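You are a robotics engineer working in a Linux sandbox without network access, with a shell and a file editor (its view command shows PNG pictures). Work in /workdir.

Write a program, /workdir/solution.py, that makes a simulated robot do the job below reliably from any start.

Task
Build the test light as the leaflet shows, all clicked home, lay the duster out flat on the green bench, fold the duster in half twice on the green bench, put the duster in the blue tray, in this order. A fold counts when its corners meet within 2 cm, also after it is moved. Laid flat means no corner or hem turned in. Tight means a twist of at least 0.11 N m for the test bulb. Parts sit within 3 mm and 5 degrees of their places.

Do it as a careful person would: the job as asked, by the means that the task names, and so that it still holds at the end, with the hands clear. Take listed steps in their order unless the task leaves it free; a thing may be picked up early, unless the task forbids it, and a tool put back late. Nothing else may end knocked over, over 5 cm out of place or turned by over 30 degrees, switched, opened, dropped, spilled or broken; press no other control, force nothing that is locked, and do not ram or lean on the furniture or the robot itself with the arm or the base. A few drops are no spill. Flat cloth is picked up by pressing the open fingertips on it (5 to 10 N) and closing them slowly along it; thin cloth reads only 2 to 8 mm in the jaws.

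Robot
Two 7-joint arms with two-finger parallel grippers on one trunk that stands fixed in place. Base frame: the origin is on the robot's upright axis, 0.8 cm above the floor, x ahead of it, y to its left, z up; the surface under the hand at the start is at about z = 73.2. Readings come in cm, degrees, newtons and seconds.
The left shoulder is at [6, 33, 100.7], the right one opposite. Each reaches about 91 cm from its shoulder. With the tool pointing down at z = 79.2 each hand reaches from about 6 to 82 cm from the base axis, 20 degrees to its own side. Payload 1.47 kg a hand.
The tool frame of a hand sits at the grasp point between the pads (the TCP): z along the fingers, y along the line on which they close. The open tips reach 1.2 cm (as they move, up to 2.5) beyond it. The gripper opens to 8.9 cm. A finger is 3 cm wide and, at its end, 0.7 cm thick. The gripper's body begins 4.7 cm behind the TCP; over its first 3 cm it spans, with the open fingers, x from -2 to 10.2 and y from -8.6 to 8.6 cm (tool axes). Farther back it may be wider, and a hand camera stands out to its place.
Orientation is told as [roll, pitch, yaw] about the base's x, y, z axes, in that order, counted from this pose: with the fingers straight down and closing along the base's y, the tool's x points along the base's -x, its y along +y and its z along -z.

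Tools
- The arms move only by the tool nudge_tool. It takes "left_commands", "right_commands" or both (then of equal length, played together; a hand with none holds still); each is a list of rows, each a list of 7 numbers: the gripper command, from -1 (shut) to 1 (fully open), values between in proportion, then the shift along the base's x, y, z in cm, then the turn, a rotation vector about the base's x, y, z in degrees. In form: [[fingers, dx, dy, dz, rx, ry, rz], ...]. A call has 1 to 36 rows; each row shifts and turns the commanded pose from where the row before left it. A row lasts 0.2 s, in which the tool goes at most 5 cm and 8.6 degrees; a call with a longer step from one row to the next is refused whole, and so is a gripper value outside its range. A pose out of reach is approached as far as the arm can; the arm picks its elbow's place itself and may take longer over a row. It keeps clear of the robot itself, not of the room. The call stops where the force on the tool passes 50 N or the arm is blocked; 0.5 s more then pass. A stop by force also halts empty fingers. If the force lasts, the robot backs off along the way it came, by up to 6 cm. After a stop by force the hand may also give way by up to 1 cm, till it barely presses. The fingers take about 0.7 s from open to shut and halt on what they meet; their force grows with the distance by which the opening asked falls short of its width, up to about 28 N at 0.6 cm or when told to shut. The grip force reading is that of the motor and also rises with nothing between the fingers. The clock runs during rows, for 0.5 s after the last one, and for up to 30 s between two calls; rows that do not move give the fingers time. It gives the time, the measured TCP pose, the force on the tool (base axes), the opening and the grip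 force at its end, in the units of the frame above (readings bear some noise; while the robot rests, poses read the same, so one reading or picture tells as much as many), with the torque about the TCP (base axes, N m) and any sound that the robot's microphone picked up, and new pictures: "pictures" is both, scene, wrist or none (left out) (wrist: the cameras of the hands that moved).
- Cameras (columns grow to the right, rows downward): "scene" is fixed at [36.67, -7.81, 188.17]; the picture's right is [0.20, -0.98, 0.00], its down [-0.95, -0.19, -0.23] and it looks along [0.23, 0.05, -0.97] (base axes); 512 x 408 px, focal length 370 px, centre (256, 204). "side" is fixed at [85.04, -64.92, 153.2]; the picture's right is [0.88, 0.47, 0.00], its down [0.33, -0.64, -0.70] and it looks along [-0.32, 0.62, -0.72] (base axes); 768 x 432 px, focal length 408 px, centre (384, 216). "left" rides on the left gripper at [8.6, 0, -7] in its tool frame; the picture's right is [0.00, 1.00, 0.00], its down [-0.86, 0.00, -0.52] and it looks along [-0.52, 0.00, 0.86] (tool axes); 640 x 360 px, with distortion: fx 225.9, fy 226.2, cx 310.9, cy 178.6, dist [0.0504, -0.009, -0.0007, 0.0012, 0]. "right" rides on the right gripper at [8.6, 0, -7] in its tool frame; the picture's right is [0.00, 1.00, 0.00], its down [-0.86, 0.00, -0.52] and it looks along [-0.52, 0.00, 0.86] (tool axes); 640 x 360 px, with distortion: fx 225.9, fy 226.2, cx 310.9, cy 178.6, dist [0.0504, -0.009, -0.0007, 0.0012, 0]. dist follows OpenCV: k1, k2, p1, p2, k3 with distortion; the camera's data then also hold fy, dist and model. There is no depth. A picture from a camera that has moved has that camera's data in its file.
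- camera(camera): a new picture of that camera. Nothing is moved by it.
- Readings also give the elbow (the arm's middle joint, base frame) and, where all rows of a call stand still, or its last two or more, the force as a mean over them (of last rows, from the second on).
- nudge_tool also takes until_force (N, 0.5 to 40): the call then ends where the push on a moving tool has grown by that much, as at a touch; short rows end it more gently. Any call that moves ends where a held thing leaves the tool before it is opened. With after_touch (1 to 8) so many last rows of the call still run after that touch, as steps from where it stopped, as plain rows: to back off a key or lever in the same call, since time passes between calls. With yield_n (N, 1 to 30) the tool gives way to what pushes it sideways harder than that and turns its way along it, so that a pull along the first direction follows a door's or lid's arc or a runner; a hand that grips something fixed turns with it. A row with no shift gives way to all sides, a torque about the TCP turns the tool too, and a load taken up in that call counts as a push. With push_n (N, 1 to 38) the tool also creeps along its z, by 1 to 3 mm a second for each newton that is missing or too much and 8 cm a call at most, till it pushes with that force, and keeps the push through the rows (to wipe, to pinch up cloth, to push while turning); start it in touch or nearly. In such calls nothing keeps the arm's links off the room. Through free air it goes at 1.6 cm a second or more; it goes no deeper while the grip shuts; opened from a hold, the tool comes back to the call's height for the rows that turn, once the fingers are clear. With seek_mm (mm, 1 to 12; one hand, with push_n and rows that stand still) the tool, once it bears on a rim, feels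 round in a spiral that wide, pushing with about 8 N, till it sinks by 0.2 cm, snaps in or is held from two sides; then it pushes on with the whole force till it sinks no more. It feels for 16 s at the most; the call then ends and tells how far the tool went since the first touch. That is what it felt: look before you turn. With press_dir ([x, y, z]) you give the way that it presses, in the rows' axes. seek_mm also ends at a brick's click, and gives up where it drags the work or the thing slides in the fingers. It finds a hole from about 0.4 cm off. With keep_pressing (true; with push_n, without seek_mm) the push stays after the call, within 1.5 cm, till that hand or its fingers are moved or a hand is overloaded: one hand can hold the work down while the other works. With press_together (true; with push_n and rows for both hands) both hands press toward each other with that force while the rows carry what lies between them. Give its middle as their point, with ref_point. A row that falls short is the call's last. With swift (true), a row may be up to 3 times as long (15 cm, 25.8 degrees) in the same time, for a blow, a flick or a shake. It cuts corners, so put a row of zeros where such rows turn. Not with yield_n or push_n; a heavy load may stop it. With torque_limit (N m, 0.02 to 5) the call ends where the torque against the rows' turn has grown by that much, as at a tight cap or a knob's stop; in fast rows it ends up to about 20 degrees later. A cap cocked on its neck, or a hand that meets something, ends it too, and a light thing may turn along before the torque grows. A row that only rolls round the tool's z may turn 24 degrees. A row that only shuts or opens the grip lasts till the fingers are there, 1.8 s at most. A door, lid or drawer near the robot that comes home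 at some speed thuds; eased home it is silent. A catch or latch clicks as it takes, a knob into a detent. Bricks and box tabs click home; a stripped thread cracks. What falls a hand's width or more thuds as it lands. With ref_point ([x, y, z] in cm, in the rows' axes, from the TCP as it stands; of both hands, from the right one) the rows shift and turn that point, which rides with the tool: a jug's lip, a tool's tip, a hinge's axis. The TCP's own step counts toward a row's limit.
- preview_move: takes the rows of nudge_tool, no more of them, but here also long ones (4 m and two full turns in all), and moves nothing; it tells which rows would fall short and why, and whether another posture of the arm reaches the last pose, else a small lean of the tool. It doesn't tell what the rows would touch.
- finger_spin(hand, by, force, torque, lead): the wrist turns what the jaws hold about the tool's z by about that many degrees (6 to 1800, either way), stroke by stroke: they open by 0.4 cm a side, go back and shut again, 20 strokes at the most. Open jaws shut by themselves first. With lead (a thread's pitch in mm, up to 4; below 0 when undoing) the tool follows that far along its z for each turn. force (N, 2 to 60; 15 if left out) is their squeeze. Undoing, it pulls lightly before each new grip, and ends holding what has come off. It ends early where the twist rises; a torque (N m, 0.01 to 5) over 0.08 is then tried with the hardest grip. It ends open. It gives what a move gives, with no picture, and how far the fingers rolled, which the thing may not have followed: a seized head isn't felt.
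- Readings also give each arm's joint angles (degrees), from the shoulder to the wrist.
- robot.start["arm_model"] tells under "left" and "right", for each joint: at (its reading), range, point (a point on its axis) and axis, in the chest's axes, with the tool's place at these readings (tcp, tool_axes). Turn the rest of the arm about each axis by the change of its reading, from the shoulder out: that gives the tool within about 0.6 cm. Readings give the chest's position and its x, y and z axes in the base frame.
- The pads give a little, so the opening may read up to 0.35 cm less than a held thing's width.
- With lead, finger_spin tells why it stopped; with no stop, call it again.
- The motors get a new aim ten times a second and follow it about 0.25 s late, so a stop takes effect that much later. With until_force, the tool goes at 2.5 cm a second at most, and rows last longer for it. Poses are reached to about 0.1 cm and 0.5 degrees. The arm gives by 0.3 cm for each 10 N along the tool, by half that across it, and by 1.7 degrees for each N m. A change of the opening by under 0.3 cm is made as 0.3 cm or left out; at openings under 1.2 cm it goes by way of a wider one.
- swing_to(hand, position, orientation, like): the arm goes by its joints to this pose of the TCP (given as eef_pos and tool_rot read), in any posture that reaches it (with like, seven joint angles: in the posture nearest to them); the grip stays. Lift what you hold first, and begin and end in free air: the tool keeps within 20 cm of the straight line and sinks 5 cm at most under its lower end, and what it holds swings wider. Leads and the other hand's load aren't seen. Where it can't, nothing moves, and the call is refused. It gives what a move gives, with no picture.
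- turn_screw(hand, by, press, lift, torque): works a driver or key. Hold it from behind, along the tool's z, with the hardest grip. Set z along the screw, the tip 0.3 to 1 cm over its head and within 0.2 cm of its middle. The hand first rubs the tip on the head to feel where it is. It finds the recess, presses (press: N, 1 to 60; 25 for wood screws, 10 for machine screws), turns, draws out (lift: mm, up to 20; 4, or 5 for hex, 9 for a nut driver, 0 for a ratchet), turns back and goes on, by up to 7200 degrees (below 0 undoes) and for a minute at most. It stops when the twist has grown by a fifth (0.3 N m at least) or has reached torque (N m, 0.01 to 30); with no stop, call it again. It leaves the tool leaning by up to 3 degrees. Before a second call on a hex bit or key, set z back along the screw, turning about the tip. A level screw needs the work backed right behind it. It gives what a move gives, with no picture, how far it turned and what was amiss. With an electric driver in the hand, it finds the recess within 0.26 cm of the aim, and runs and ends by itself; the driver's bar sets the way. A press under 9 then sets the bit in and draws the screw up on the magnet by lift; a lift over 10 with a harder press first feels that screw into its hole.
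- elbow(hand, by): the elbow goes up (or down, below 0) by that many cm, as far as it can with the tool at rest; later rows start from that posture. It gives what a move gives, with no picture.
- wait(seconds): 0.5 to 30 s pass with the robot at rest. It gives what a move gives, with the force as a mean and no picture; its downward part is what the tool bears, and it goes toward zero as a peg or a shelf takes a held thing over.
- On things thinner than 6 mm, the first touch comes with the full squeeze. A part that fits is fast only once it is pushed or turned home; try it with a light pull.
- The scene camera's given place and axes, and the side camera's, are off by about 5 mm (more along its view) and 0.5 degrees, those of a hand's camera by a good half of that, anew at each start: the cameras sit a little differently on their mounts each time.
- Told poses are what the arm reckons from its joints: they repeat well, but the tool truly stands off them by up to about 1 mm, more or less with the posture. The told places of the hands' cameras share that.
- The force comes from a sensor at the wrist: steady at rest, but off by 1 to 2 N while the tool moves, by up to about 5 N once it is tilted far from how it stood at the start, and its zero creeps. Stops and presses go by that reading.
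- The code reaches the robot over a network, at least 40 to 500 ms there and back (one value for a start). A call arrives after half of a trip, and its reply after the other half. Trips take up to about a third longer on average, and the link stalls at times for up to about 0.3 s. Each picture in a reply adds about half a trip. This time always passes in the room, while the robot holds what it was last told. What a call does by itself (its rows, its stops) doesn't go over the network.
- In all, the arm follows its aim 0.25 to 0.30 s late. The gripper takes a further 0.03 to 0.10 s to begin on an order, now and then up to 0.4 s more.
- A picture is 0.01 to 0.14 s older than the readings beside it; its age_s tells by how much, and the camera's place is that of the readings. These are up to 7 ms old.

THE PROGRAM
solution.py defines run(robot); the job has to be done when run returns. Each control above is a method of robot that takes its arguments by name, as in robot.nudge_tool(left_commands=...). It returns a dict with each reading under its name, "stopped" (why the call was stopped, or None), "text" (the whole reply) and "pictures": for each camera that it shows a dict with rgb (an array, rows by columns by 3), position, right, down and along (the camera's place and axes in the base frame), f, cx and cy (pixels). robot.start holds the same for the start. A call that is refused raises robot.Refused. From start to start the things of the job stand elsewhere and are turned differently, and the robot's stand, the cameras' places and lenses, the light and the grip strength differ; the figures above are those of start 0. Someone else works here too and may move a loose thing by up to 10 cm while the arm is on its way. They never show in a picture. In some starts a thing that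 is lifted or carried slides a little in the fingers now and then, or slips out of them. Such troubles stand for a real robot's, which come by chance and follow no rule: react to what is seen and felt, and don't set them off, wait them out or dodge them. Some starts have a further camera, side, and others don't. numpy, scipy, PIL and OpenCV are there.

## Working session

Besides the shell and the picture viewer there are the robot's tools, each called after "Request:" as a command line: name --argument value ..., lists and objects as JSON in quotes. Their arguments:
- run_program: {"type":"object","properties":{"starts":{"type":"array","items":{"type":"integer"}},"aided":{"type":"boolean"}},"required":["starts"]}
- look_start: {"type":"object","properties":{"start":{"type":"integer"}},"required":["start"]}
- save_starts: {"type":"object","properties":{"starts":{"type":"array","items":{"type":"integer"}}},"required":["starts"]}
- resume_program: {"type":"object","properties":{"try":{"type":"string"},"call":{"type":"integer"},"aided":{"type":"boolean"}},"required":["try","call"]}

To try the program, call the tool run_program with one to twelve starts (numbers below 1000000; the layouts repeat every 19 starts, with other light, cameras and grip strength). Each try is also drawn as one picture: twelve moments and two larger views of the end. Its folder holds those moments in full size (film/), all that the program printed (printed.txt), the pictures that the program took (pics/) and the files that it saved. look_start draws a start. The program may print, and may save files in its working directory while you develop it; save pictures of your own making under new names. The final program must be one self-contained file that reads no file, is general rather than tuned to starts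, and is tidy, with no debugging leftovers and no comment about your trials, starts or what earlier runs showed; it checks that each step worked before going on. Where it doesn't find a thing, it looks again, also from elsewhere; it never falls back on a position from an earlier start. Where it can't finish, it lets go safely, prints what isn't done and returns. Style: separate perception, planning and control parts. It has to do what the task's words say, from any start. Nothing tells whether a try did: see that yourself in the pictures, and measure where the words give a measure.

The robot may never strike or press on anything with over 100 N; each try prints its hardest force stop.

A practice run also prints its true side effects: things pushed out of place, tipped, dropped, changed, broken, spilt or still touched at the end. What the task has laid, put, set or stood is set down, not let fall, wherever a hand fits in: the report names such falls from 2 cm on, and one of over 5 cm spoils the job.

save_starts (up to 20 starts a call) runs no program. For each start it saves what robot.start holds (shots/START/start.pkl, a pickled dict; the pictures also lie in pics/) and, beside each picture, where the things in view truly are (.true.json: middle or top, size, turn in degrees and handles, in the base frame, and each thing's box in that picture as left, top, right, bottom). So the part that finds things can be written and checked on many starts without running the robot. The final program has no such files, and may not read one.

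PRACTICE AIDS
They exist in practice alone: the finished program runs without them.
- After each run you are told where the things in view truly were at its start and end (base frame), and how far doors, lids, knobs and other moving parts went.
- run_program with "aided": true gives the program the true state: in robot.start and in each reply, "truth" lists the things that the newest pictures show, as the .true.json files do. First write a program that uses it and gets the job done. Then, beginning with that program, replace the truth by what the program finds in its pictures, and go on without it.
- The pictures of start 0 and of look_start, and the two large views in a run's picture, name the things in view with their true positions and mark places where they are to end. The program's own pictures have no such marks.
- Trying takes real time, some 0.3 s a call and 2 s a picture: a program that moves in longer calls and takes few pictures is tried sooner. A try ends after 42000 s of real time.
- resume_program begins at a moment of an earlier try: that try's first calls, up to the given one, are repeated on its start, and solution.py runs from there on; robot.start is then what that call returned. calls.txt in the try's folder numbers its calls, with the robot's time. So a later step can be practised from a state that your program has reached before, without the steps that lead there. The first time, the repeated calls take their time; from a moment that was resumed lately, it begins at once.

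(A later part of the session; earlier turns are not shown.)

View /workdir/m.png

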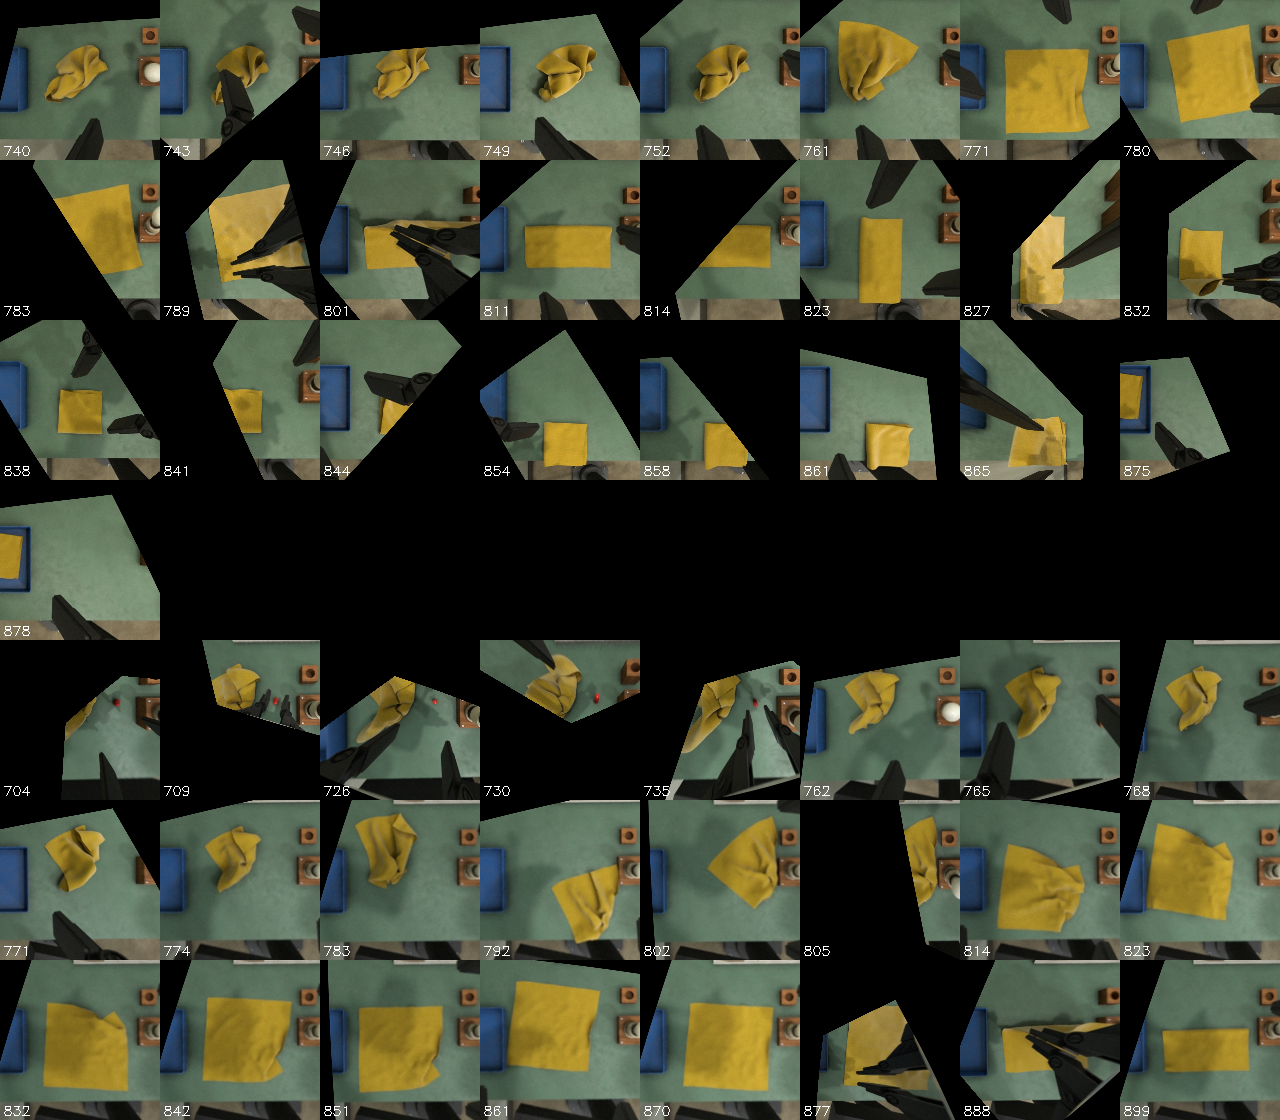

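```bash
cd /workdir && python - <<'E'
import sys; sys.path.insert(0,'dev')
from ed import *
block('30','def is_folded(','    excess = np.diff','''def is_folded(duster, folds):
    """Whether the duster has the shape that the folds give it; each is the direction in which its crease lies.

    It may be narrower than that, since a pleat along a crease doesn't part the corners.
    """
    sizes = np.array([DUSTER_SIDE / 2, DUSTER_SIDE / len(folds)])
    if not 0.7 < duster.area / sizes.prod() < 1.2:
        return False
''')
sub('30','np.median(excess, 1).min() > -2 and','np.median(excess, 1).min() > -4 and')
sub('10','TIME_LIMIT = 2700','TIME_LIMIT = 3600')
E
cat dev/fold1.py; ./build.sh; cat > /tmp/a.py <<'E'
import sys; sys.path.insert(0,'dev')
from st import *
import glob
f=sorted(glob.glob('runs/158_start96/c*.state'))[0]; print(f)
c,S=state(f[5:-6]); P=FoldPlanner(S,c.hands); print([h.shoulder.round() for h in c.hands])
for y in (23.5,20,17,14,11,8):
  for inset in CORNER_INSETS:
    st=(P.edge-1.45,y)
    print(y,inset,[(s.facing,s.roll,s.lean,s.last_lean,round(s.cost)) for s in itertools.islice(P.scoops(c.left,st,13.7-inset),3)],[(s.facing,s.roll,s.lean,s.last_lean,round(s.cost)) for s in itertools.islice(P.scoops(c.right,st,-12),2)] if inset<2 else '')
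E
python /tmp/a.py
```

```text
import os; import sys; sys.path.insert(0,'dev'); from fold0 import *
def ds(c): return '---' if not c else ' '.join('%s%s%d,%d/%d,%d>%d%s'%(s.hand.side[0],'+-'[s.facing<0],s.roll,s.last_roll,s.lean,s.last_lean,round(np.degrees(np.arctan2(p[:2,2]@c.along,-p[2,2]))),'r'*int(abs(abs(np.degrees(np.arcsin(p[:2,2]@heading(bearing(c.along)+90))))-abs(s.last_roll))>5)) for s,p in zip(c.scoops,c.landing[-2]))+' %.0f,%.0f w%.0f c%.0f'%(*c.hem,bearing(c.along),c.cost)
def real(k):
    C,S=setup(k%19); F=sorted(glob.glob('runs/12[03]_start%d/c*.state'%k)+glob.glob('runs/135_start%d/c*.state'%(k+38))) if k<19 else sorted(glob.glob('runs/*_start%d/c[0-9][0-9][0-9].state'%k))[:1]
    if F:
        d=pickle.load(open(F[-1],'rb')); S.low,S.high,S.clutter,S.tray=d['low'],d['high'],d['clutter'],d['tray']; S.high[1]=68
        for h,x in zip(C.hands,d['hands']): h.frame=x[0]
    S.high[1]=68; return C,S
if __name__=='__main__':
  for k in map(int,sys.argv[1:]):
    C,S=real(k); t=time.time(); P=FoldPlanner(S,C.hands); o=[ds(P.first_fold(27.4,1.45))+' %.0fs'%(time.time()-t)]
    for plan,size in ((P.second_fold,27.2),(lambda e:P.stow(e,3.5),13.6),(lambda e:P.stow(e,-3.5),13.6))[:int(os.environ.get("N",3))]:
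        t=time.time(); p=P.scooping_place(plan,size); o.append('y%.0f %s %.0fs'%(p[1],ds(plan(p+np.outer((-size/2,size/2),BACK))),time.time()-t))
    print('%2d'%k,' | '.join(o),flush=True)
runs/158_start96/c603.state
[array([-36.,  39.,  27.]), array([-40., -27.,  27.])]
23.5 1.7 [] [(1, 0, 25, 10, 0), (1, 10, 25, 10, 1)]
23.5 4.5 [] 
23.5 7 [(-1, 24, 17.5, -12, 16)] 
20 1.7 [(-1, 24, 20, -12, 12)] [(1, 0, 25, 10, 0), (1, -10, 25, 10, 1)]
20 4.5 [(-1, 24, 20, -12, 12)] 
20 7 [(-1, 17, 20, -12, 8), (-1, 24, 20, -12, 12)] 
17 1.7 [(-1, 24, 20, -12, 12)] [(1, 0, 25, 10, 0), (1, -10, 25, 10, 1)]
17 4.5 [(-1, 17, 20, -12, 8), (-1, 24, 20, -12, 12)] 
17 7 [(-1, 10, 25, -12, 5), (-1, 17, 20, -12, 8), (-1, 24, 20, -12, 11)] 
14 1.7 [(-1, 17, 20, -12, 8), (-1, 24, 20, -12, 12)] [(1, 0, 25, 10, 0), (1, -10, 25, 10, 1)]
14 4.5 [(-1, 10, 25, -12, 5), (-1, 17, 20, -12, 8), (-1, 24, 20, -12, 11)] 
14 7 [(-1, 0, 25, 0, 3), (-1, 10, 25, 0, 4), (-1, 17, 20, 0, 7)] 
11 1.7 [(-1, 10, 25, -12, 5), (-1, 17, 20, -12, 8), (-1, 24, 20, -12, 11)] [(1, 0, 25, 10, 0), (1, -10, 25, 10, 1)]
11 4.5 [(-1, 0, 25, 0, 3), (-1, 10, 25, 0, 4), (-1, 17, 20, 0, 7)] 
11 7 [(-1, 0, 25, 10, 1), (-1, 10, 25, 10, 2), (-1, 17, 20, 10, 6)] 
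8 1.7 [(-1, 0, 25, 0, 3), (-1, 10, 25, 0, 4), (-1, 17, 20, 0, 7)] [(1, 0, 25, 10, 1), (1, -10, 25, 10, 2)]
8 4.5 [(-1, 0, 25, 10, 1), (-1, 10, 25, 10, 2), (-1, 17, 20, 10, 6)] 
8 7 [(-1, 0, 25, 10, 1), (-1, 10, 25, 10, 2), (-1, 17, 20, 10, 5)] 
```

```bash
cd /workdir && python - <<'E'
import sys; sys.path.insert(0,'dev')
from ed import *
sub('55','''        for inset, y in itertools.product(CORNER_INSETS, np.linspace(*limits, 3)):
            start, cost = (self.edge - overhang, y), 5 * (inset - CORNER_INSETS[0])
            if any''','''        starts = [(5 * (inset - CORNER_INSETS[0]) + (y < limits[0]) * (12 + limits[0] - y), inset, (self.edge - overhang, y))
                  for inset in CORNER_INSETS for y in (*np.linspace(*limits, 3), limits[0] - 4, limits[0] - 9.5)]
        for cost, inset, start in sorted(starts):
            if any''')
sub('55','''lay its lower half down and bring their hem back over it."""''','''lay its lower half down and bring their hem back over it.

        Where an arm's stand leaves no other way, they take the hem so far to the right that the duster brushes the board.
        """''')
E
./build.sh; cat > /tmp/a.py <<'E'
import sys; sys.path.insert(0,'dev')
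from fold1 import *
for k in map(int,sys.argv[1:]):
    C,S=real(k); t=time.time(); P=FoldPlanner(S,C.hands); c=P.first_fold(27.4,1.45); print(k,ds(c),c and (c.start[1].round(1),c.scoops[0].aside),'%.0fs'%(time.time()-t),flush=True)
E
(python /tmp/a.py 96 5 7 83 & python /tmp/a.py 12 16 1 6 60; wait)
```

```text
12 l-24,0/20,-12>30 r-24,0/20,10>30 -7,27 w-180 c23 (np.float64(23.5), 12.0) 8s
96 l-17,0/20,-12>30 r-17,0/17,0>30 -7,27 w-180 c53 (np.float64(14.0), 12.0) 16s
5 l+-24,0/20,-12>30 r+0,0/25,10>24 -7,27 w-180 c18 (np.float64(29.9), 12.0) 5s
16 l+-17,0/17,-12>24r r+0,0/20,10>30 -12,27 w0 c19 (np.float64(29.9), 12.0) 13s
7 l-24,0/20,-12>30 r-17,0/20,10>30 -7,27 w-180 c28 (np.float64(23.5), 12.0) 5s
1 l+0,0/25,10>30 r+17,17/17,10>30 -8,27 w0 c13 (np.float64(23.5), 12.0) 7s
6 l+-17,0/20,10>24r r+0,0/25,10>30 -12,27 w0 c12 (np.float64(23.5), 12.0) 10s
83 l+-17,0/20,10>24r r+0,0/25,10>30 -4,27 w0 c13 (np.float64(29.8), 12.0) 16s
60 l+-10,0/25,10>30 r+0,0/25,10>24 -7,27 w-180 c8 (np.float64(29.9), 12.0) 6s
```

```bash
cd /workdir && echo 'QUIT[0]=False; LIMIT[0]=900' > dev/v.py && ./build.sh dev/trace.py dev/x1.py dev/v.py && echo ok
```

```text
ok
```

Request:
run_program --starts '[172]' --aided true

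```text
start 172: the program ran to its end; ended at 507 s after 319 calls; force stops 0; side effects: pressed on wallx- with the arm or base; picture: runs/181_start172/film.png
truly, at the start (base frame, cm): skirt ring middle [29.2, 4.3, 74.2], turned 155.0 degrees; bulb holder middle [36.5, -14.9, 75.3], turned 42.0 degrees; test bulb middle [60.8, -0.6, 75.2], turned -124.0 degrees; switch module middle [34.4, -6.9, 74.4], turned -50.0 degrees; fuse bridge middle [59.7, -20.1, 74.0], turned -92.0 degrees; pilot neon middle [48.5, 9.2, 74.0], turned 148.0 degrees; probe terminal middle [67.1, -17.6, 74.0], turned -98.0 degrees; duster middle [38.2, 28.9, 74.9], its own corners [[30.1, 32.9, 73.3], [34.1, 25.7, 73.4], [40.7, 24.1, 76.8], [46.3, 36.4, 73.5]], 31% lying open; green bench top [58.4, -21.1, 73.3], turned -86.0 degrees; blue tray top [38.3, 51.1, 73.7], turned -86.0 degrees; solder reel middle [45.8, -34.1, 77.6], turned -86.0 degrees; blue tray middle [38.3, 51.1, 74.7], turned -86.0 degrees; folded beige shorts middle [42.7, -36.8, 75.7], turned -85.0 degrees; folded beige shorts middle [40.9, -38.5, 74.0], turned -87.0 degrees; red tape middle [39.9, -43.0, 77.4], turned -86.0 degrees; leaflet middle [77.3, 10.6, 86.5], turned -91.0 degrees
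truly, at the end (base frame, cm): 
The duster: the hands can't reach its corners; looking again.
The duster: the hands can't reach its corners; looking again.
The duster: the hands can't reach its corners; looking again.
The duster: the hands can't reach its corners; looking again.
The duster: the hands can't reach its corners; looking again.
The duster: stopped in row 11 (left hand): the arm was blocked; the commanded pose is now the measured one; looking again.
The duster: stopped in row 10 (left hand): the arm was blocked (forearm on something outside); the commanded pose is now the measured one; looking again.
The duster: stopped (left hand): the arm was blocked (forearm on something outside); the commanded pose is now the measured one; looking again.
The duster: there is no clear way for the hand's camera; looking again.
The duster: there is no clear way for the hand's camera; looking again.
The duster: stopped in row 1 (left hand): the arm was blocked (forearm on something outside); the commanded pose is now the measured one; looking again.
The duster: the hands can't reach its corners; looking again.
The duster: the hands can't reach its corners; looking again.
The duster: the hands can't reach its corners; looking again.
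```

```bash
cd /workdir && sed -n '/ folder /,$p' runs/181_start172/log.txt | cut -c1-170
```

```text
  83 folder #64 [-1.7 27. ] [-2.5 55. ] [-22.7 -60. ] [48.5 67.9]
  87 look 172 #67 f0 0.31 v21 0 a0.30 [-1.8 31.8] 
 109 look 172 #76 f0 0.51 v22 0 a0.50 [ 4.5 33.2] 
 137 look 172 #85 f0 0.53 v23 0 a0.52 [-8.4 24.2] 
 160 look 172 #94 f0 0.81 v24 0 a0.81 [ 1.2 22.1] 
 183 look 172 #106 f0 0.98 v26 1 a0.98 [-4.8 28.7] 
 189 PRINT #106 The duster: the hands can't reach its corners; looking again.
 210 look 172 #124 f0 0.98 v32 1 a0.98 [-4.8 28.7] 
 215 PRINT #124 The duster: the hands can't reach its corners; looking again.
 237 look 172 #142 f0 0.98 v38 1 a0.98 [-4.8 28.7] 
 242 PRINT #142 The duster: the hands can't reach its corners; looking again.
 264 look 172 #160 f0 0.98 v44 1 a0.98 [-4.8 28.7] 
 270 PRINT #160 The duster: the hands can't reach its corners; looking again.
 293 look 172 #178 f0 0.98 v50 1 a0.98 [-4.8 28.7] 
 299 PRINT #178 The duster: the hands can't reach its corners; looking again.
 322 look 172 #196 f0 0.98 v56 1 a0.98 [-4.8 28.7] 
 348   at edge #204 [-23.8  36.9   0.4] [-24.    9.8  -0.1] 5.4 4.9
 354   plan l-24:0/17:-12>30 r-24:0/20:0>30 w-180 c68
 372   scoop #208 l 0.17 0.0 y30 z 1.7
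 384    # 210 nudge_tool STOPPED stopped in row 11 (left hand): the arm was blocked; the commanded pose is now the measured one
 384    #210 heard: thud
 384 PRINT #210 The duster: stopped in row 11 (left hand): the arm was blocked; the commanded pose is now the measured one; looking again.
 387    # 211 nudge_tool STOPPED stopped in row 3 (left hand): the arm was blocked (forearm on something outside); the commanded pose is now the measured one
 389    # 212 nudge_tool STOPPED stopped in row 1 (left hand): the arm was blocked (forearm on something outside); the commanded pose is now the measured one
 406 look 172 #221 f0 0.95 v60 0 a0.96 [-10.2  23.6] 
 436 look 172 #233 f0 0.97 v62 1 a0.98 [ 0.8 29.7] 
 474   at edge #241 [-14.5  18.1   0.2] [-14.5  18.2  -0. ] 6.2 4.4
 481   plan l-24:0/17:-12>30 r-24:0/20:0>30 w-180 c60
 500   scoop #245 l 0.03 0.17 y32 z
 510    # 247 nudge_tool STOPPED stopped in row 10 (left hand): the arm was blocked (forearm on something outside); the commanded pose is now the measured one
 510 PRINT #247 The duster: stopped in row 10 (left hand): the arm was blocked (forearm on something outside); the commanded pose is now the measured one; looking again.
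 513    # 248 nudge_tool STOPPED stopped in row 2 (left hand): the arm was blocked (forearm on something outside); the commanded pose is now the measured one
 522    # 251 swing_to STOPPED stopped (left hand): the arm was blocked (forearm on something outside); the commanded pose is now the measured one
 522 PRINT #251 The duster: stopped (left hand): the arm was blocked (forearm on something outside); the commanded pose is now the measured one; looking again.
 525    # 252 nudge_tool STOPPED stopped in row 3 (left hand): the arm was blocked (forearm on something outside); the commanded pose is now the measured one
 529 PRINT #253 The duster: there is no clear way for the hand's camera; looking again.
 533    # 254 nudge_tool STOPPED stopped in row 3 (left hand): the arm was blocked (forearm on something outside); the commanded pose is now the measured one
 534 PRINT #254 The duster: there is no clear way for the hand's camera; looking again.
 539    # 255 nudge_tool STOPPED stopped in row 3 (left hand): the arm was blocked; the commanded pose is now the measured one
 542    # 256 nudge_tool STOPPED stopped in row 1 (left hand): the arm was blocked (forearm on something outside); the commanded pose is now the measured one
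 542 PRINT #256 The duster: stopped in row 1 (left hand): the arm was blocked (forearm on something outside); the commanded pose is now the measured one; looking again.
 551 look 172 #262 f0 0.98 v65 0 a0.99 [-10.7  23.2] 
 579 look 172 #274 f0 0.96 v67 1 a0.96 [-10.3  23.3] 
 584 PRINT #274 The duster: the hands can't reach its corners; looking again.
 616 look 172 #292 f0 0.96 v73 0 a0.97 [-10.4  23.5] 
 649 look 172 #301 f0 0.98 v74 1 a0.99 [-1.9 26.6] 
 654 PRINT #301 The duster: the hands can't reach its corners; looking again.
 686 look 172 #319 f0 0.98 v80 1 a1.00 [-2.1 26.8] 
 690 PRINT #319 The duster: the hands can't reach its corners; looking again.
 690 EXC Failure("the duster won't take its shape") [('run', 2602), ('finish', 2233)]
```

```bash
cd /workdir && cat > /tmp/a.py <<'E'
import sys; sys.path.insert(0,'dev')
from fold1 import *
C,S=real(96); P=FoldPlanner(S,C.hands); c=P.first_fold(27.4,1.45); print(ds(c),[round(s.cost) for s in c.scoops])
poses=np.concatenate([c.taking,c.way,c.landing])
for i,h in enumerate(C.hands):
    sp=P.spaces[h]; print(sp.strain(h,poses[:,i]).round().astype(int)); print(sp.clearance(poses[:,i],4.2).round(1))
    print(h.arm.solve(h.frame@poses[[1,4,9,14,18],i])[0].round().astype(int))
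E
python /tmp/a.py; sed -n '/ folder /,$p' runs/158_start96/log.txt | cut -c1-100 | head -8; grep -n camera runs/158_start96/calls.txt | awk -F'[: ]' '$1>590 && $1<650{printf "%s ",$2}'
```

```text
l-17,0/20,-12>30 r-17,0/17,0>30 -7,27 w-180 c53 [8, 13]
[1 1 1 1 1 1 1 1 1 0 0 0 0 0 0 0 0 0 0 0 0 0]
[3.  0.1 2.  3.  3.  3.  3.  3.  3.  3.  3.  3.  3.  3.  3.  3.  3.  3.  2.8 3.  3.  3. ]
[[ 50  -6   0 173 -60  30  24]
 [ 30 -17   0 172  12  35 -66]
 [ 20 -19   0 154   6  56 -69]
 [ -3 -40   0 163   0  75 -89]
 [ -3  12   0 140   0  58 -90]]
[0 5 5 5 0 0 0 0 0 0 1 1 1 1 1 0 0 0 0 0 0 0]
[3.  1.3 3.  3.  3.  3.  3.  3.  3.  3.  3.  3.  3.  3.  3.  3.  3.  2.2 1.7 2.  1.9 3. ]
[[ 72  14  -8 169  10 -26 138]
 [ 58   2   0 153   0  25 145]
 [ 49  -3   0 140   0  43 135]
 [ 58  13   1 114  16  64 162]
 [ 46  43   2  89  20  72 148]]
1203 folder #600 [-1.5  26.75] [-2.38 54.5 ] [-22.5 -60. ] [49.5 69.5]
1208 look 96 #603 f0 0.31 v95 0 a0.30 [-1.8 32.3] 
1231 look 96 #613 f0 0.51 v96 0 a0.51 [ 4.3 33.1] 
1259 look 96 #622 f0 0.54 v97 0 a0.53 [-8.2 24. ] 
1281 look 96 #631 f0 0.79 v98 0 a0.80 [ 0.8 21.5] 
1307 look 96 #643 f0 0.97 v100 1 a0.98 [-5. 28.] 
1334   at edge #651 [-23.9  37.1   0.2] [-24.2   9.9  -0.1] 6.1 4.9
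1339   plan l-24:0/15:-12>30 r-24:0/15:0>30 w-180 c64
592 595 605 614 623 632 635 641 648 
```

```bash
cd /workdir && tail -1 runs/173_start172/calls.txt; awk '{printf "%s", substr($4,1,1)} NR%100==0{print ""}' runs/173_start172/calls.txt | tail -3; cat > dev/v.py <<'E'
QUIT[0]=False; LIMIT[0]=500
def run(robot):
    c=load_state(robot,'/workdir/runs/181_start172/c67.state'); S=c.scene; S.fitted=list(KIT); S.poses={p:TIGHT_BULB if p is BULB else p.seat for p in KIT}
    try: Folder(c).finish()
    except Done: pass
    except Exception as e: log('EXC',repr(e),[(f.name,f.lineno) for f in traceback.extract_tb(e.__traceback__) if f.name!='g'][-6:])
E
./build.sh dev/trace.py dev/x1.py dev/v.py
```

```text
694 1180.3 s swing_to
nnnsnwnnnnsnwcswcsnwcnnnnsnwnnnsnwnnnnnnnnnsnwcswcnsnwcnnnnsnwnnnsnwcnswcnsnwcnnnnnwnnnnsnwcnsnwcsnw
cnnnnsnwnnnsnwnnnnnnnsswcswcswcswcswcsnnnnsnwcsnnnnsnwcsnnnnsnwcsnnnnsnwcswcswcswcswcswcswcswcswcswc
swcswcswcswcswcswcswcswcswcswcswcswcswcswcswcswcswcswcswcswcswcswcswcswcswcswcswcswcswcswcswcs
```

Request:
resume_program --try "173_start172" --call 576 --aided true

```text
start 172: the program ran to its end; ended at 1172 s after 123 calls; force stops 0; side effects: pressed on wallx- with the arm or base; picture: runs/182_start172/film.png
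truly, at the start (base frame, cm): skirt ring middle [29.2, 4.3, 74.2], turned 155.0 degrees; bulb holder middle [36.5, -14.9, 75.3], turned 42.0 degrees; test bulb middle [60.8, -0.6, 75.2], turned -124.0 degrees; switch module middle [34.4, -6.9, 74.4], turned -50.0 degrees; fuse bridge middle [59.7, -20.1, 74.0], turned -92.0 degrees; pilot neon middle [48.5, 9.2, 74.0], turned 148.0 degrees; probe terminal middle [67.1, -17.6, 74.0], turned -98.0 degrees; duster middle [38.2, 28.9, 74.9], its own corners [[30.1, 32.9, 73.3], [34.1, 25.7, 73.4], [40.7, 24.1, 76.8], [46.3, 36.4, 73.5]], 31% lying open; green bench top [58.4, -21.1, 73.3], turned -86.0 degrees; blue tray top [38.3, 51.1, 73.7], turned -86.0 degrees; solder reel middle [45.8, -34.1, 77.6], turned -86.0 degrees; blue tray middle [38.3, 51.1, 74.7], turned -86.0 degrees; folded beige shorts middle [42.7, -36.8, 75.7], turned -85.0 degrees; folded beige shorts middle [40.9, -38.5, 74.0], turned -87.0 degrees; red tape middle [39.9, -43.0, 77.4], turned -86.0 degrees; leaflet middle [77.3, 10.6, 86.5], turned -91.0 degrees
truly, at the end (base frame, cm): skirt ring middle [44.2, 1.7, 78.2], turned -115.0 degrees; bulb holder middle [44.2, 1.6, 77.5], turned 132.0 degrees; test bulb middle [44.2, 1.6, 81.2], turned 111.0 degrees; switch module middle [44.7, -4.1, 76.6], turned 94.0 degrees; fuse bridge middle [47.0, -9.2, 76.6], turned 94.0 degrees; pilot neon middle [42.9, -7.7, 76.5], turned -85.0 degrees; probe terminal middle [43.1, -10.7, 76.6], turned 125.0 degrees; duster middle [29.9, 25.0, 73.7], its own corners [[36.8, 40.6, 73.3], [26.7, 34.0, 73.8], [34.3, 11.8, 73.3], [39.7, 13.7, 73.5]], 55% lying open; green bench top [58.4, -21.1, 73.3], turned -86.0 degrees; blue tray top [38.3, 51.1,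 73.7], turned -86.0 degrees; red tape middle [39.9, -43.0, 77.4], turned -86.0 degrees; solder reel middle [45.8, -34.1, 77.6], turned -86.0 degrees; folded beige shorts middle [42.7, -36.8, 75.7], turned -85.0 degrees; folded beige shorts middle [40.9, -38.5, 74.0], turned -87.0 degrees; blue tray middle [38.3, 51.1, 74.7], turned -86.0 degrees; dish middle [64.6, -38.7, 74.4], turned -86.0 degrees
The duster: stopped in row 10 (left hand): the arm was blocked; the commanded pose is now the measured one; looking again.
The duster: stopped (left hand): the arm was blocked (forearm on something outside); the commanded pose is now the measured one; looking again.
The duster: there is no clear way for the hand's camera; looking again.
The duster: there is no clear way for the hand's camera; looking again.
The duster: there is no clear way for the hand's camera; looking again.
The duster: stopped in row 1 (left hand): the arm was blocked (forearm on something outside); the commanded pose is now the measured one; looking again.
The duster: stopped in row 3 (left hand): the arm was blocked (forearm on something outside); the commanded pose is now the measured one; looking again.
The duster: stopped in row 2 (left hand): the arm was blocked; the commanded pose is now the measured one; looking again.
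The duster: the hands can't reach its corners; looking again.
The duster: the arm falls short; looking again.
```

```bash
cd /workdir && cut -c1-170 runs/182_start172/log.txt | head -40
```

```text
 863 folder #12 [-1.5  26.78] [-2.51 54.56] [-22.5 -60. ] [48.5 68. ]
 869 look 172 #18 f0 0.96 v6 1 a0.98 [-5.3 29.2] 
 894   at edge #26 [-23.9  32.7   0.4] [-23.8   5.7  -0. ] 3.7 5.4
 898   plan l-24:0/20:-12>30 r-24:0/20:0>30 w-180 c51
 901    #29 SHORT left hand out of reach, approached as far as the arm can: row 3 (row 3: the arm would meet the robot's body; short by 0.3 cm and 3.0 degrees)
 908   scoop #30 l 0.81 0.17 y31 z 2.4
 917    # 32 nudge_tool STOPPED stopped in row 10 (left hand): the arm was blocked; the commanded pose is now the measured one
 917 PRINT #32 The duster: stopped in row 10 (left hand): the arm was blocked; the commanded pose is now the measured one; looking again.
 919    # 33 nudge_tool STOPPED stopped in row 2 (left hand): the arm was blocked (forearm on something outside); the commanded pose is now the measured one
 923    # 36 swing_to STOPPED stopped (left hand): the arm was blocked (forearm on something outside); the commanded pose is now the measured one
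 923 PRINT #36 The duster: stopped (left hand): the arm was blocked (forearm on something outside); the commanded pose is now the measured one; looking again.
 924    # 37 nudge_tool STOPPED stopped in row 2 (left hand): the arm was blocked (forearm on something outside); the commanded pose is now the measured one
 928    elbow #39 l [ 52 -48 -50 181 -41  55 -37]
 929    elbow #40 l [ 52 -48 -50 181 -41  55 -37]
 930    elbow #41 l [ 52 -48 -50 181 -41  55 -37]
 931    elbow #42 l [ 52 -48 -50 181 -41  55 -37]
 931 PRINT #42 The duster: there is no clear way for the hand's camera; looking again.
 932    # 43 nudge_tool STOPPED stopped in row 3 (left hand): the arm was blocked (forearm on something outside); the commanded pose is now the measured one
 933 PRINT #43 The duster: there is no clear way for the hand's camera; looking again.
 935    # 44 nudge_tool STOPPED stopped in row 3 (left hand): the arm was blocked (forearm on something outside); the commanded pose is now the measured one
 936 PRINT #44 The duster: there is no clear way for the hand's camera; looking again.
 937    # 45 nudge_tool STOPPED stopped in row 3 (left hand): the arm was blocked (forearm on something outside); the commanded pose is now the measured one
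 939    # 46 nudge_tool STOPPED stopped in row 1 (left hand): the arm was blocked (forearm on something outside); the commanded pose is now the measured one
 939 PRINT #46 The duster: stopped in row 1 (left hand): the arm was blocked (forearm on something outside); the commanded pose is now the measured one; looking again.
 940    # 48 nudge_tool STOPPED stopped in row 3 (left hand): the arm was blocked (forearm on something outside); the commanded pose is now the measured one
 940 PRINT #48 The duster: stopped in row 3 (left hand): the arm was blocked (forearm on something outside); the commanded pose is now the measured one; looking again.
 941    # 49 nudge_tool STOPPED stopped in row 2 (left hand): the arm was blocked; the commanded pose is now the measured one
 941 PRINT #49 The duster: stopped in row 2 (left hand): the arm was blocked; the commanded pose is now the measured one; looking again.
 949 look 172 #56 f0 0.89 v10 0 a0.86 [-11.1  20.7] 
 969 look 172 #68 f0 0.97 v12 1 a0.98 [ 1.6 28.9] 
 973 PRINT #68 The duster: the hands can't reach its corners; looking again.
 991 look 172 #86 f0 0.97 v18 1 a0.98 [ 1.5 28.9] 
1020   at edge #94 [-24.1  26.7  -0. ] [-23.9   0.5  -0.3] 4.5 1.8
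1024   plan l-10:0/25:-12>30 r-17:0/17:0>30 w-180 c55
1034   scoop #98 l 0.25 0.17 y25 z 3.3 2.1 1.7
1038    elbow #100 l [ 57 -18 -30 171  -3  37 -55]
1042    elbow #101 r [ 29  28  39 123 151 -38  -6]
1058    #102 SHORT right hand out of reach, approached as far as the arm can: row 13 (row 13: joint 6 at its end (1 is at the shoulder); short by 2.1 cm and 3.0 degrees) 
1061    #103 SHORT right hand out of reach, approached as far as the arm can: row 1 (row 1: joint 6 at its end (1 is at the shoulder); short by 2.8 cm and 5.0 degrees) | 
1075   hem #107 [-7. 27.] [[1.2, 3.2], [4.3, 4.4]] true [[1.3, 17.2, 0.1], [4.5, -9.4, 0.3]] [-1.5 -0.   0.7] [1.3 0.  2.1]
```

```bash
cd /workdir && cat > /tmp/a.py <<'E'
import sys; sys.path.insert(0,'dev')
from st import *
c,S=state('182_start172/c18'); P=FoldPlanner(S,c.hands); print([h.shoulder.round() for h in c.hands])
f=lambda s:(s.facing,s.roll,s.lean,s.last_lean,round(s.cost))
for y in (17,14,11,8,5,2):
    st=(P.edge-1.45,y)
    L=list(P.scoops(c.left,st,12)); R=list(P.scoops(c.right,st,-12))
    pr=list(itertools.islice(filter(keep_apart,sorted(itertools.product(L,R),key=lambda p:p[0].cost+p[1].cost)),2))
    print(y,[(f(a),f(b)) for a,b in pr],'L+',[f(s) for s in L if s.facing>0][:1])
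    a,b=L[0],R[0]; ls,rs=(s.taking((0,0,0),BACK) for s in (a,b)); print('   ',f(a),f(b),[round(float(Space(apply(l,GRIPPER_SKIN),np.inf).clearance([r],0)[0]),1) for l,r in zip(ls,rs)])
E
python /tmp/a.py
```

```text
[array([-36.,  39.,  27.]), array([-41., -27.,  27.])]
17 [((-1, 24, 20, -12, 12), (-1, 24, 20, 0, 13)), ((-1, 24, 20, -12, 12), (-1, 17, 15, 0, 18))] L+ []
    (-1, 24, 20, -12, 12) (1, 0, 25, 10, 0) [-0.5, -1.1, -1.2, -1.2, 0.4, 0.4, 0.4, 0.4]
14 [] L+ []
    (-1, 17, 20, -12, 8) (1, 0, 25, 10, 0) [-1.3, -1.4, -1.2, -1.4, 0.4, 0.4, 0.4, 0.4]
11 [] L+ []
    (-1, 10, 25, -12, 5) (1, 0, 25, 10, 0) [-1.2, -1.4, -1.4, -1.4, 0.4, 0.4, 0.4, 0.4]
8 [] L+ []
    (-1, 0, 25, 0, 3) (1, 0, 25, 10, 1) [0.4, 0.4, 0.4, 0.4, 0.4, 0.4, 0.4, 0.4]
5 [] L+ []
    (-1, 0, 25, 10, 1) (1, 0, 25, 10, 1) [0.4, 0.4, 0.4, 0.4, 0.4, 0.4, 0.4, 0.4]
2 [] L+ []Traceback (most recent call last):
  File "/tmp/a.py", line 10, in <module>
    a,b=L[0],R[0]; ls,rs=(s.taking((0,0,0),BACK) for s in (a,b)); print('   ',f(a),f(b),[round(float(Space(apply(l,GRIPPER_SKIN),np.inf).clearance([r],0)[0]),1) for l,r in zip(ls,rs)])
             ~^^^
IndexError: list index out of range
```

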